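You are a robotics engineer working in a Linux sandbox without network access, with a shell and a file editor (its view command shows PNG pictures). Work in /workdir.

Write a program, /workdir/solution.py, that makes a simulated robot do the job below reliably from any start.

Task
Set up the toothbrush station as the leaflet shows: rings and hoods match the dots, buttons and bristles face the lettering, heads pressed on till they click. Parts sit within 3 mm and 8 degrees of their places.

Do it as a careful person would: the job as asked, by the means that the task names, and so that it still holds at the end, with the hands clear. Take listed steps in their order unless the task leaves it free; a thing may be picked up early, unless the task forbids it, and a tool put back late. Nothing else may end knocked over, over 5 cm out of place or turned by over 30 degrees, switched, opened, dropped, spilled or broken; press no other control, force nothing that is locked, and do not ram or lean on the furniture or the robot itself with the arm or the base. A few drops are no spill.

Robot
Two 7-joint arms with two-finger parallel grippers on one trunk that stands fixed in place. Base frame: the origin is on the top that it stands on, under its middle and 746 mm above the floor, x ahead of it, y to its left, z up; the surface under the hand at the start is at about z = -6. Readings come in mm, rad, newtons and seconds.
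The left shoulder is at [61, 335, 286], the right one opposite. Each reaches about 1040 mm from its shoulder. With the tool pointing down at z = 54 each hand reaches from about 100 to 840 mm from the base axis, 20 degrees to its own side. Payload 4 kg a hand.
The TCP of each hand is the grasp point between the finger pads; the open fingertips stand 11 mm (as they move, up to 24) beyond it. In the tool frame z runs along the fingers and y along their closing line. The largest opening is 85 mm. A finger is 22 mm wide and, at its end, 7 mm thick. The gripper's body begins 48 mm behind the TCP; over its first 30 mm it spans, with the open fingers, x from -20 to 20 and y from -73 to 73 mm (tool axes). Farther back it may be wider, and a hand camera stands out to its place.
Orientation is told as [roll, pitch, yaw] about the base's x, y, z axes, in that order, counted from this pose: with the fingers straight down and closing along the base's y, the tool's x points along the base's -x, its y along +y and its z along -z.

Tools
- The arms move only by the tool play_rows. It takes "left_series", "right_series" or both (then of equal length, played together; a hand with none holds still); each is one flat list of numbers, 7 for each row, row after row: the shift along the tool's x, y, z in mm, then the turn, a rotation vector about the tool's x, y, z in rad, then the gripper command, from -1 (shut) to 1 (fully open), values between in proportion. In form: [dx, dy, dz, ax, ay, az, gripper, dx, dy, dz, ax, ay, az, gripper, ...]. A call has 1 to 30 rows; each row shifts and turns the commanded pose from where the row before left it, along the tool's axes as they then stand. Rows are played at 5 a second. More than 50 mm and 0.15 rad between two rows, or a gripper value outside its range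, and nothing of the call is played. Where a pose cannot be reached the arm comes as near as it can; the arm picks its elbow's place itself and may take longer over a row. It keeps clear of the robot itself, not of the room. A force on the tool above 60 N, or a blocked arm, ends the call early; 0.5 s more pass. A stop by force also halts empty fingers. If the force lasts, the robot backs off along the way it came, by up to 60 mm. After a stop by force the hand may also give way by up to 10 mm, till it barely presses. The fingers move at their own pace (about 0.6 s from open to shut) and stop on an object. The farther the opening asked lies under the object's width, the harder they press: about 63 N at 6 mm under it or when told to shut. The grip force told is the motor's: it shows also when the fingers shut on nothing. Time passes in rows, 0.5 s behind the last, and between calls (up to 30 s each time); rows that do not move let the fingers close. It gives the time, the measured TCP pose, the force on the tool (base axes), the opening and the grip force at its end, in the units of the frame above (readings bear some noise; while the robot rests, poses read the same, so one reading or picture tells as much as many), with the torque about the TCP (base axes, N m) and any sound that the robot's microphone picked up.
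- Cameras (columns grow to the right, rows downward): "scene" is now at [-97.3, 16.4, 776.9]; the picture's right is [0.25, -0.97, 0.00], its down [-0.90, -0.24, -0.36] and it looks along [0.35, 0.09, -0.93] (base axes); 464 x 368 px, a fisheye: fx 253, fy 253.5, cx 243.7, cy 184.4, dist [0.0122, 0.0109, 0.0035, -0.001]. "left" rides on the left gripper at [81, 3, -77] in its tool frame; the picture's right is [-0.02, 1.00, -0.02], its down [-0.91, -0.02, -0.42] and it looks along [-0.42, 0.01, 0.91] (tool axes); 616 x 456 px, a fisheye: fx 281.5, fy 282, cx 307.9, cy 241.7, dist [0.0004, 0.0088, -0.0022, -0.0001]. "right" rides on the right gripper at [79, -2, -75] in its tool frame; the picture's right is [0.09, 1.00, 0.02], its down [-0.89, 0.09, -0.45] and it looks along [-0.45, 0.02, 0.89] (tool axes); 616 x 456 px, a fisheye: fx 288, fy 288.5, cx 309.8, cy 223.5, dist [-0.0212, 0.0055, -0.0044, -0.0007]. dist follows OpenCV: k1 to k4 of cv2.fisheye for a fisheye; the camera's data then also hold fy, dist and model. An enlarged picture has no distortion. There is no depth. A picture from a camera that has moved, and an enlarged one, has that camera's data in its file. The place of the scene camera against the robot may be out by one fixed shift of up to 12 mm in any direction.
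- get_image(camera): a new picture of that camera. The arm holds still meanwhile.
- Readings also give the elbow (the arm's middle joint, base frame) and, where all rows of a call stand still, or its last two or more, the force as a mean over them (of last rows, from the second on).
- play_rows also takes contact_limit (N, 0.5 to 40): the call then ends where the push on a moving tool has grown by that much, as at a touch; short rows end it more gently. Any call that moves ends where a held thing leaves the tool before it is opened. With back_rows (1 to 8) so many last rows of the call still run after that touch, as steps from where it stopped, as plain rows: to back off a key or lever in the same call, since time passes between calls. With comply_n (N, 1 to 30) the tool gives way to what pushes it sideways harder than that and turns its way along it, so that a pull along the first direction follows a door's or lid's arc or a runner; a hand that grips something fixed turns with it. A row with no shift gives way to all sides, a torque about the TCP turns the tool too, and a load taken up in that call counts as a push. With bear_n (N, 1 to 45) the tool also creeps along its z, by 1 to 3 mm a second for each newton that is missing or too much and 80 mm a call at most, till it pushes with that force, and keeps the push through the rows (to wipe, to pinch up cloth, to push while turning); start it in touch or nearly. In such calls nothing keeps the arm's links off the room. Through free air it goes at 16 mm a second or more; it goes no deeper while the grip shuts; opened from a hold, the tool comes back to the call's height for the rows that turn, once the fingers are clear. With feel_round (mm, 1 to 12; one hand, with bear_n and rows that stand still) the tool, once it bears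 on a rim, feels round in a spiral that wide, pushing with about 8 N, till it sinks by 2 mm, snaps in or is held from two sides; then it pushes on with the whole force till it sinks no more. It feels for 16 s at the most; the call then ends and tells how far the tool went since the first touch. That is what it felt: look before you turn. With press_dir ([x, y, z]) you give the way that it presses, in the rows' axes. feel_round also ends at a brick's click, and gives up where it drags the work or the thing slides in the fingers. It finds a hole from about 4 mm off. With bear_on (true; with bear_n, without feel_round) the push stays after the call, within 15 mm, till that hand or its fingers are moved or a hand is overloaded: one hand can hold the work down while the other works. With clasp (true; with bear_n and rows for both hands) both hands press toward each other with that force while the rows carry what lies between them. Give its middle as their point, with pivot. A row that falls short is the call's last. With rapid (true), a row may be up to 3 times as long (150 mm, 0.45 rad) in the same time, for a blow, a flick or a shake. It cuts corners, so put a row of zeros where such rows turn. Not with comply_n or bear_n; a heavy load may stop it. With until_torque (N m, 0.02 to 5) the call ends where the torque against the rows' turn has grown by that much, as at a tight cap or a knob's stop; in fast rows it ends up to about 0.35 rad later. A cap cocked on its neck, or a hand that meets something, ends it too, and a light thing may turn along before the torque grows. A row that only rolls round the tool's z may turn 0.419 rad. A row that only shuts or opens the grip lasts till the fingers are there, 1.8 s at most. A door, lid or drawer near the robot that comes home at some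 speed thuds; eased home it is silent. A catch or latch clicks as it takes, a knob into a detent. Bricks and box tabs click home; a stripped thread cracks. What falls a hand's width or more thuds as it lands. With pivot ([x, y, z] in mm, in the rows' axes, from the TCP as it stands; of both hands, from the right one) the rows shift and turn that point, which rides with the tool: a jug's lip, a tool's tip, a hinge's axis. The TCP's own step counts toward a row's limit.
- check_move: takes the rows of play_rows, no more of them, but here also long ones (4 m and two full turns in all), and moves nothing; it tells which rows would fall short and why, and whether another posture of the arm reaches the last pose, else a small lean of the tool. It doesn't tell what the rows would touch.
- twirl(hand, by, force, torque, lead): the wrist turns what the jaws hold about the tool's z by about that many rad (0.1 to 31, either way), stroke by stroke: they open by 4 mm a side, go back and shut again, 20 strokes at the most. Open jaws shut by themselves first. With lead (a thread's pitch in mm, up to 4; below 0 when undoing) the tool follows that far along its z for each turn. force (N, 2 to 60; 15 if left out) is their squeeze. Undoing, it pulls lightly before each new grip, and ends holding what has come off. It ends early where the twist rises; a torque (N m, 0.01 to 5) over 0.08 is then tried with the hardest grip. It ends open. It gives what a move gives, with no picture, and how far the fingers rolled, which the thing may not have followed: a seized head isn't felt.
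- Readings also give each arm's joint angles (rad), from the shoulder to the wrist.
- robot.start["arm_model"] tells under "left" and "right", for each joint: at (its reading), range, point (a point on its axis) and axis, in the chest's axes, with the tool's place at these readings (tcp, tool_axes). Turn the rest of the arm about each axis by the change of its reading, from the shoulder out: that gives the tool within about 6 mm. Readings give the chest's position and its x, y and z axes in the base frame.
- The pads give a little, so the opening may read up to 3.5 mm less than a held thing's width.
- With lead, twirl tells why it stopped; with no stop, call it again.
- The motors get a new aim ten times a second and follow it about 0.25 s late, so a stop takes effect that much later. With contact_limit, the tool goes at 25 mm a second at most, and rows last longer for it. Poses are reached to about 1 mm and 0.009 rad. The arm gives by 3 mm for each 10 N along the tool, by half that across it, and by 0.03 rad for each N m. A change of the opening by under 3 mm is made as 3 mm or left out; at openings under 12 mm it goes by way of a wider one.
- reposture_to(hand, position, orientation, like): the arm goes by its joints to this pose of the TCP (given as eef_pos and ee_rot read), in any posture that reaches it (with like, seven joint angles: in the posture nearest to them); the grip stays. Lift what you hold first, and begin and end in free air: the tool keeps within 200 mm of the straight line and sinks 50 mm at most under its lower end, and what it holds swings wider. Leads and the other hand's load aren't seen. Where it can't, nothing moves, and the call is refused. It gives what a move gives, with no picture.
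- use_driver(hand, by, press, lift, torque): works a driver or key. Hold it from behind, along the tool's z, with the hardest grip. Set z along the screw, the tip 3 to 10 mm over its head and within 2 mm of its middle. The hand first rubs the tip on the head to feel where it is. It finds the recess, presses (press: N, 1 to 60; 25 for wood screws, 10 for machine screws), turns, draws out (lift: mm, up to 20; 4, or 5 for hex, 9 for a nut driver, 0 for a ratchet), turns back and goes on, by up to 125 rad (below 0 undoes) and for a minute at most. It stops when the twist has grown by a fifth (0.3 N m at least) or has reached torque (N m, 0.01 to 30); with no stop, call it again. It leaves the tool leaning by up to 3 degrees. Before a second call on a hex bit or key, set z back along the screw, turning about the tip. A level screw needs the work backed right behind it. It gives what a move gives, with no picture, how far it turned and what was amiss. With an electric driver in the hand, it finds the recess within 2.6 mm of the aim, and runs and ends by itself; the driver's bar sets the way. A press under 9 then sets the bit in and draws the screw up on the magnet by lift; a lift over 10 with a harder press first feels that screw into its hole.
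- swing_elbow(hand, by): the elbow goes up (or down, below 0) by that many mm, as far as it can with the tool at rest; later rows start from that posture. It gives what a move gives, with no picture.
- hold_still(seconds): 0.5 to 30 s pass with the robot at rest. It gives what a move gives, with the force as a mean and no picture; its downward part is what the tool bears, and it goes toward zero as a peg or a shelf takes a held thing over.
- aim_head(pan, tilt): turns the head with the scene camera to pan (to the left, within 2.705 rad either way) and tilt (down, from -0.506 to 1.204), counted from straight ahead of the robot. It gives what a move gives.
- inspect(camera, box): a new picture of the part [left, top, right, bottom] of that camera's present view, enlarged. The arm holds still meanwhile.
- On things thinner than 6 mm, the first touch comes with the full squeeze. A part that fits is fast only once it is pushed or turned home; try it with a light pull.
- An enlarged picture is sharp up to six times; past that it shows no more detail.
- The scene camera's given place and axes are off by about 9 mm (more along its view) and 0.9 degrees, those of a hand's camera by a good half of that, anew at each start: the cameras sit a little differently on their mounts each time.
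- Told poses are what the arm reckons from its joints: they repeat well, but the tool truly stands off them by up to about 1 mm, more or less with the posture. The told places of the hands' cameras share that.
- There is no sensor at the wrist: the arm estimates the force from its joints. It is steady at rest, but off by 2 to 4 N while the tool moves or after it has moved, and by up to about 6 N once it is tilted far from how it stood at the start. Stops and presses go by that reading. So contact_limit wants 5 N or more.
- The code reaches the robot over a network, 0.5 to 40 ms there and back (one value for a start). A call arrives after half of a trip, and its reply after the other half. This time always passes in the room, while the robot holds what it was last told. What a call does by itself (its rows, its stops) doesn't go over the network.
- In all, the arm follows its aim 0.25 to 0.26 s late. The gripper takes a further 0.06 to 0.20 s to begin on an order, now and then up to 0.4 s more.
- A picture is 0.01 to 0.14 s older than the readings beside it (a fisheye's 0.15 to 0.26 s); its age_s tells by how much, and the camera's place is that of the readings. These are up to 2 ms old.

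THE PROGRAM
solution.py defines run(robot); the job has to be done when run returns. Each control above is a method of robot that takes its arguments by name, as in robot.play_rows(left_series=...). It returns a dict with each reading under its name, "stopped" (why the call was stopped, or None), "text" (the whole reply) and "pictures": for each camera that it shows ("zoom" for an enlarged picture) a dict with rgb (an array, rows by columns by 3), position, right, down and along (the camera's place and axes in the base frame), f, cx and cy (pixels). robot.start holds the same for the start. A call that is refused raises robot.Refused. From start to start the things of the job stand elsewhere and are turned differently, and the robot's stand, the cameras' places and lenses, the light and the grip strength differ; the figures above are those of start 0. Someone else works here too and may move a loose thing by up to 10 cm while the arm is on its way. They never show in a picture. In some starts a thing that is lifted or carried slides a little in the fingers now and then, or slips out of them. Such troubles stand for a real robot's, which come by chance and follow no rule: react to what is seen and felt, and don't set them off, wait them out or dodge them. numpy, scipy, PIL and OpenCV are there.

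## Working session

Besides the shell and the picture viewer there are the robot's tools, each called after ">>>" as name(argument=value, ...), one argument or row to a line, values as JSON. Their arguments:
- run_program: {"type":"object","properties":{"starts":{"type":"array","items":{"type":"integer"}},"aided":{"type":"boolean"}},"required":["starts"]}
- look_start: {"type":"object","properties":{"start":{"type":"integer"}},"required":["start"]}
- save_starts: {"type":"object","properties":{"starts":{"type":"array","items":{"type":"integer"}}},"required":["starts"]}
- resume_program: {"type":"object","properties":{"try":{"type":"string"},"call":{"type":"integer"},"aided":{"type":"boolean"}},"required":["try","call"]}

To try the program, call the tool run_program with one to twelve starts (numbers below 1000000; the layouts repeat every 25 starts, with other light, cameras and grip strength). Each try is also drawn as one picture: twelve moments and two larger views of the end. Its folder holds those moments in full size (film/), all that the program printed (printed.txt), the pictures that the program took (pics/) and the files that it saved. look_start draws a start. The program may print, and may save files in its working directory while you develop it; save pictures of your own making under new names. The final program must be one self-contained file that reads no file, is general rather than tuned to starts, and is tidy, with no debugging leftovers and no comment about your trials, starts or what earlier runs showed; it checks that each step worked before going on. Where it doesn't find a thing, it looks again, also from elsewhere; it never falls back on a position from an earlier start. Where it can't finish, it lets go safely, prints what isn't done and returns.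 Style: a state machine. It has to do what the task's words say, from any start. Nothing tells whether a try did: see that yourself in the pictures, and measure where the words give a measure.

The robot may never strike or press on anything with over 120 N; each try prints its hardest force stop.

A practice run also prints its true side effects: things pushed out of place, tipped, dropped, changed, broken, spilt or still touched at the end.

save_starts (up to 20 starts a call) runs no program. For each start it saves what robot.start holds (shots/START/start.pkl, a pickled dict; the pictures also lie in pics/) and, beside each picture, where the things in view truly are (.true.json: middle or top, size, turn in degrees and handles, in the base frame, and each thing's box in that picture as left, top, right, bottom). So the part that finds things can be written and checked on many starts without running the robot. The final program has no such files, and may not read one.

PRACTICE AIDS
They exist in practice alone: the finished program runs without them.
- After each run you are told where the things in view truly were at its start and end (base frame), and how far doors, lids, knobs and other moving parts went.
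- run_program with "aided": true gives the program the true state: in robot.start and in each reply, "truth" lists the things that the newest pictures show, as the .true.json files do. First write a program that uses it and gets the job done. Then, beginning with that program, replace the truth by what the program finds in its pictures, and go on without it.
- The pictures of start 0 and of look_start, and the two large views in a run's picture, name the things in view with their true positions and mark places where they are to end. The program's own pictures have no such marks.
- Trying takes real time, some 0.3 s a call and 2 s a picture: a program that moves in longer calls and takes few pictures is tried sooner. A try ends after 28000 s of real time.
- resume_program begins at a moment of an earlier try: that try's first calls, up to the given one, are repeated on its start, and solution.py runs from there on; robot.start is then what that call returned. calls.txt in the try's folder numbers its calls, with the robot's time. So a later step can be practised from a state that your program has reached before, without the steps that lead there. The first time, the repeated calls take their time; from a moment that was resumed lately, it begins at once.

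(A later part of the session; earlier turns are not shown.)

View /workdir/runs/022_start28/film.png

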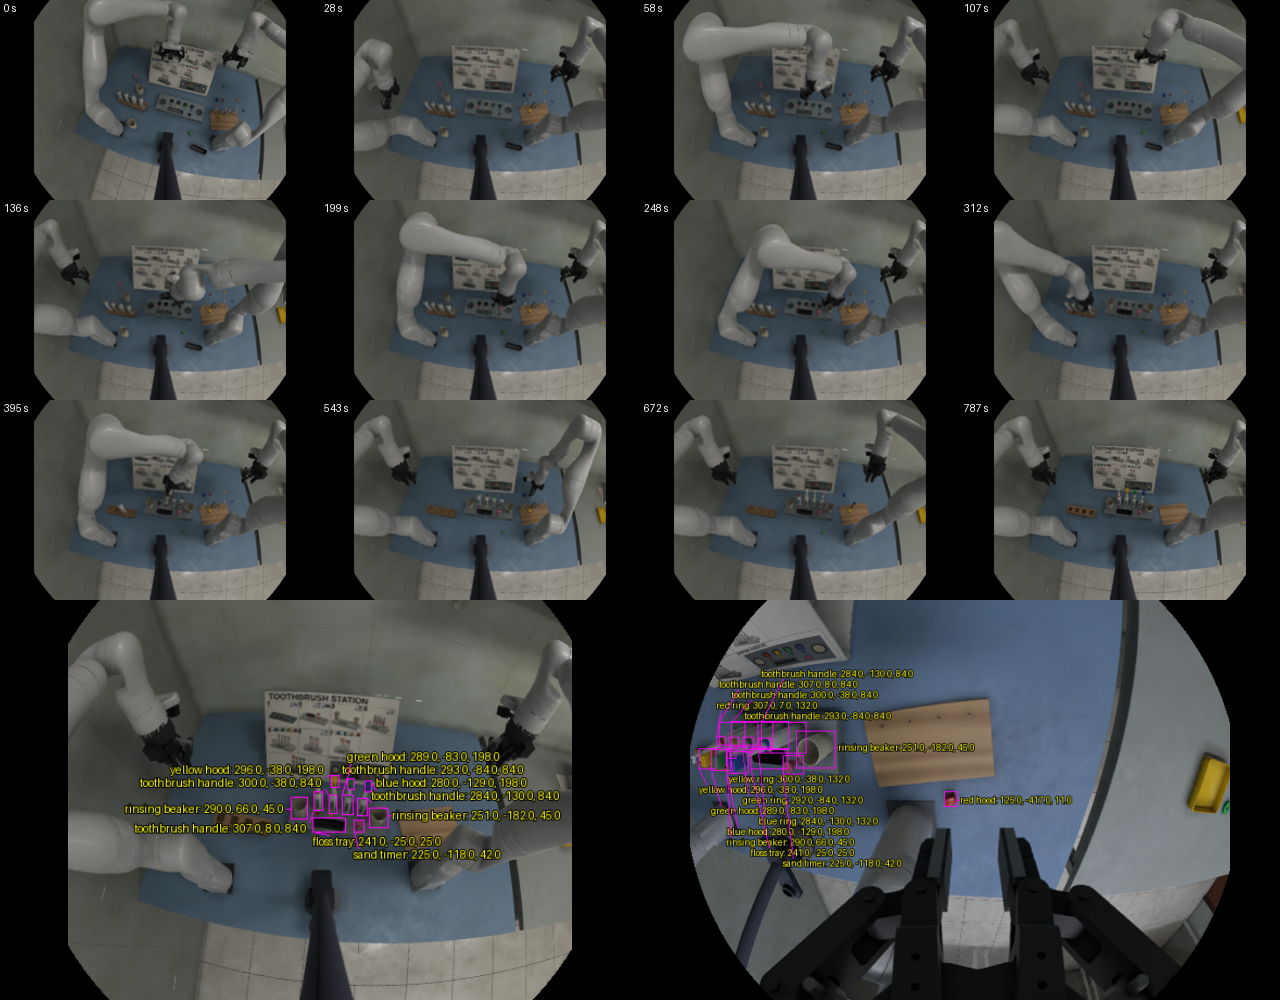

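```bash
cd /workdir && grep -E '^     err' runs/022*/log.txt | grep -v PRESS| cut -c10-200 | head -70; grep -A14 '>> PRESS' runs/022*/log.txt | grep -v ' err' | head -9 | cut -c1-200
```

```text
r APPROACH_head 4 move 1 0.8 -1.2 0.8 3.0 -2.0 -1.0
r APPROACH_head 7 move 1 0.1 0.2 0.3 3.0 2.0 3.0
r APPROACH_head 3 move 1 -0.2 0.2 -0.2 3.0 2.0 -4.0
r GRASP_head 1 move 1 0.2 0.3 0.4 2.0 3.0 -3.0
r GRASP_head 7 feel 1 1.1 0.2 -0.5 1.0 4.0 -2.0
r LIFT_head 4 move 1 -0.4 0.1 -0.1 1.0 4.0 -2.0
r CARRY_head 5 move 1 -1.0 0.5 -0.4 1.0 4.0 -2.0
r CARRY_head 4 move 1 -0.1 -0.2 -0.3 -2.0 0.0 0.0
r AIM_head 3 move 1 -0.2 -0.2 -0.1 -2.0 0.0 0.0
r INSERT_head 2 move 1 0.4 0.0 -0.4 -1.0 1.0 -3.0
r INSERT_head 7 feel 0 0.9 0.8 13.3 -1.0 1.0 -5.0
r RELEASE_head 5 move 1 -0.9 -0.7 -0.1 -0.0 -1.0 8.0
r APPROACH_head 2 move 1 -0.9 -1.2 0.2 0.0 -4.0 9.0
r APPROACH_head 6 move 1 -0.3 0.0 -0.6 1.0 -2.0 -1.0
r APPROACH_head 6 move 1 -0.2 0.0 -0.3 1.0 -2.0 -3.0
r GRASP_head 1 move 1 0.1 -0.3 -0.6 5.0 -2.0 -1.0
r GRASP_head 7 feel 1 -0.2 0.0 -0.4 0.0 -2.0 1.0
r LIFT_head 4 move 1 0.3 -0.1 0.2 0.0 -2.0 0.0
r CARRY_head 5 move 1 0.1 0.2 0.6 1.0 -3.0 0.0
r CARRY_head 3 move 1 0.3 -0.2 -0.8 -4.0 -0.0 3.0
r AIM_head 5 move 1 0.3 0.0 0.0 -4.0 -0.0 3.0
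r INSERT_head 2 move 1 -0.1 -0.0 -0.7 2.0 0.0 -4.0
r INSERT_head 7 feel 0 0.2 0.1 12.6 -3.0 1.0 -1.0
r RELEASE_head 5 move 1 0.0 -0.6 -0.4 1.0 -0.0 -0.0
r APPROACH_head 16 move 1 -0.5 -0.2 -0.9 5.0 -5.0 -0.0
r APPROACH_head 3 move 1 -0.7 -0.2 -1.1 3.0 2.0 -1.0
r GRASP_head 1 move 1 -0.2 -0.2 -1.2 7.0 -4.0 -2.0
r GRASP_head 7 feel 1 -0.1 -0.0 -1.1 1.0 -1.0 -3.0
r LIFT_head 4 move 1 -0.6 -0.6 -0.9 1.0 -1.0 -3.0
r CARRY_head 5 move 1 -0.4 -0.6 -1.2 1.0 1.0 1.0
r CARRY_head 3 move 1 0.3 0.4 -0.2 0.0 -0.0 -3.0
r AIM_head 5 move 1 -0.1 -0.0 -0.2 -0.0 -0.0 -3.0
r INSERT_head 2 move 1 0.0 0.3 -0.0 1.0 -2.0 0.0
r INSERT_head 7 feel 0 1.3 1.3 18.5 6.0 -6.0 2.0
r AIM_head 4 move 1 -0.7 -0.9 0.5 -5.0 5.0 2.0
r INSERT_head 2 move 1 -1.8 -1.6 -0.0 -9.0 3.0 -2.0
r INSERT_head 7 feel 0 -1.0 -0.8 12.7 -4.0 1.0 -7.0
r RELEASE_head 5 move 1 0.1 -1.3 -0.5 0.0 0.0 2.0
r APPROACH_head 2 move 1 -0.2 -1.1 -0.3 -0.0 -1.0 1.0
r APPROACH_head 7 move 1 -0.3 -0.2 -0.2 -2.0 1.0 -5.0
r APPROACH_head 3 move 1 0.2 -0.0 -0.1 -2.0 1.0 -1.0
r GRASP_head 1 move 1 -0.6 0.2 -0.1 -2.0 2.0 0.0
r GRASP_head 7 feel 1 -0.2 0.6 -0.2 -1.0 4.0 0.0
r LIFT_head 4 move 1 -0.1 0.5 0.3 -2.0 1.0 1.0
r CARRY_head 15 move 1 0.2 0.7 -0.5 2.0 -0.0 -1.0
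r AIM_head 5 move 1 0.4 0.4 -0.2 0.0 -0.0 -1.0
r INSERT_head 2 move 1 0.2 0.4 -0.5 -2.0 -1.0 -0.0
r INSERT_head 7 feel 0 0.7 0.3 11.9 -2.0 -3.0 -0.0
r RELEASE_head 5 move 1 0.1 -0.2 0.4 0.0 0.0 0.0
r APPROACH_hood 19 move 1 -0.5 -0.3 -0.7 4.0 6.0 0.0
r APPROACH_hood 6 move 1 -0.7 -0.1 -0.7 3.0 -2.0 1.0
r GRASP_hood 1 move 1 0.1 0.0 -0.4 1.0 -1.0 1.0
r GRASP_hood 6 feel 1 -0.5 -0.1 -0.6 -1.0 1.0 1.0
r LIFT_hood 4 move 1 -0.3 -0.2 0.2 -1.0 -1.0 1.0
r CARRY_hood 6 move 1 -0.0 0.4 -0.4 -1.0 -1.0 -1.0
r CARRY_hood 4 move 1 -0.3 -0.4 -0.6 -0.0 -2.0 4.0
r AIM_hood 3 move 1 -0.3 -0.3 -0.4 -0.0 -2.0 4.0
r INSERT_hood 2 move 1 0.6 -0.0 -0.5 3.0 -1.0 -2.0
r INSERT_hood 8 feel 0 0.3 0.2 8.7 4.0 -1.0 -1.0
r RELEASE_hood 4 move 1 -0.3 -0.1 0.0 0.0 0.0 0.0
r APPROACH_hood 2 move 1 -0.2 -0.2 0.8 2.0 -2.0 0.0
l APPROACH_hood 7 move 1 -0.2 0.2 -0.6 -1.0 -3.0 -2.0
l APPROACH_hood 7 move 1 -0.2 0.3 -0.2 2.0 -1.0 2.0
l GRASP_hood 1 move 1 -0.3 -0.1 -0.3 4.0 -3.0 3.0
l GRASP_hood 6 feel 1 -0.0 0.3 -0.2 0.0 -5.0 4.0
l LIFT_hood 4 move 1 -0.1 1.0 0.8 -0.0 -3.0 4.0
l CARRY_hood 11 move 1 -0.2 0.5 0.2 -0.0 -2.0 2.0
l AIM_hood 3 move 1 -0.5 0.6 0.6 -2.0 -2.0 4.0
l INSERT_hood 2 move 1 -0.1 0.4 0.1 4.0 4.0 2.0
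l INSERT_hood 8 feel 0 0.1 -0.9 8.9 1.0 -0.0 1.0
>> PRESS #370
   #371 584.2 play 2  r [284.6, -132.0, 213.8] [-0.012, -0.009, 2.981] F [0.5, 1.3, 2.3] Tz 0.04 o 11.2 54.8 q [0.4, 0.1, -0.3, 2.1, 0.0, 1.0, -0.9]  
   #372 585.1 play 2  r [285.0, -131.6, 213.7] [-0.012, -0.009, 2.981] F [-0.1, 0.8, 5.1] Tz 0.05 o 11.2 54.4 q [0.4, 0.1, -0.3, 2.1, 0.0, 1.0, -0.9]  
   #373 586.1 play 2  r [285.2, -131.5, 213.5] [-0.014, -0.009, 2.981] F [0.3, 1.0, 12.3] Tz 0.05 o 11.2 54.8 q [0.4, 0.1, -0.3, 2.1, 0.0, 0.9, -0.9]  
   #374 587.0 play 2  r [285.3, -131.3, 213.2] [-0.014, -0.007, 2.981] F [0.4, 0.3, 14.2] Tz 0.05 o 11.2 54.6 q [0.4, 0.1, -0.3, 2.1, 0.0, 0.9, -0.9]  
   #375 587.9 play 2  r [284.8, -131.5, 208.5] [-0.012, -0.009, 2.981] F [0.1, -0.5, 8.6] Tz 0.06 o 11.2 54.4 q [0.4, 0.1, -0.3, 2.1, 0.0, 0.9, -0.9]  ['heard: snap']
   #376 588.8 play 2  r [285.0, -131.4, 207.7] [-0.012, -0.007, 2.981] F [0.0, -0.2, 12.0] Tz 0.04 o 11.2 54.9 q [0.4, 0.1, -0.3, 2.1, 0.0, 0.9, -0.9]  
   #377 589.7 play 2  r [285.6, -131.2, 207.5] [-0.012, -0.009, 2.981] F [-0.5, -0.6, 17.4] Tz 0.04 o 11.2 54.9 q [0.4, 0.1, -0.3, 2.1, 0.0, 0.9, -0.9]  
--
```

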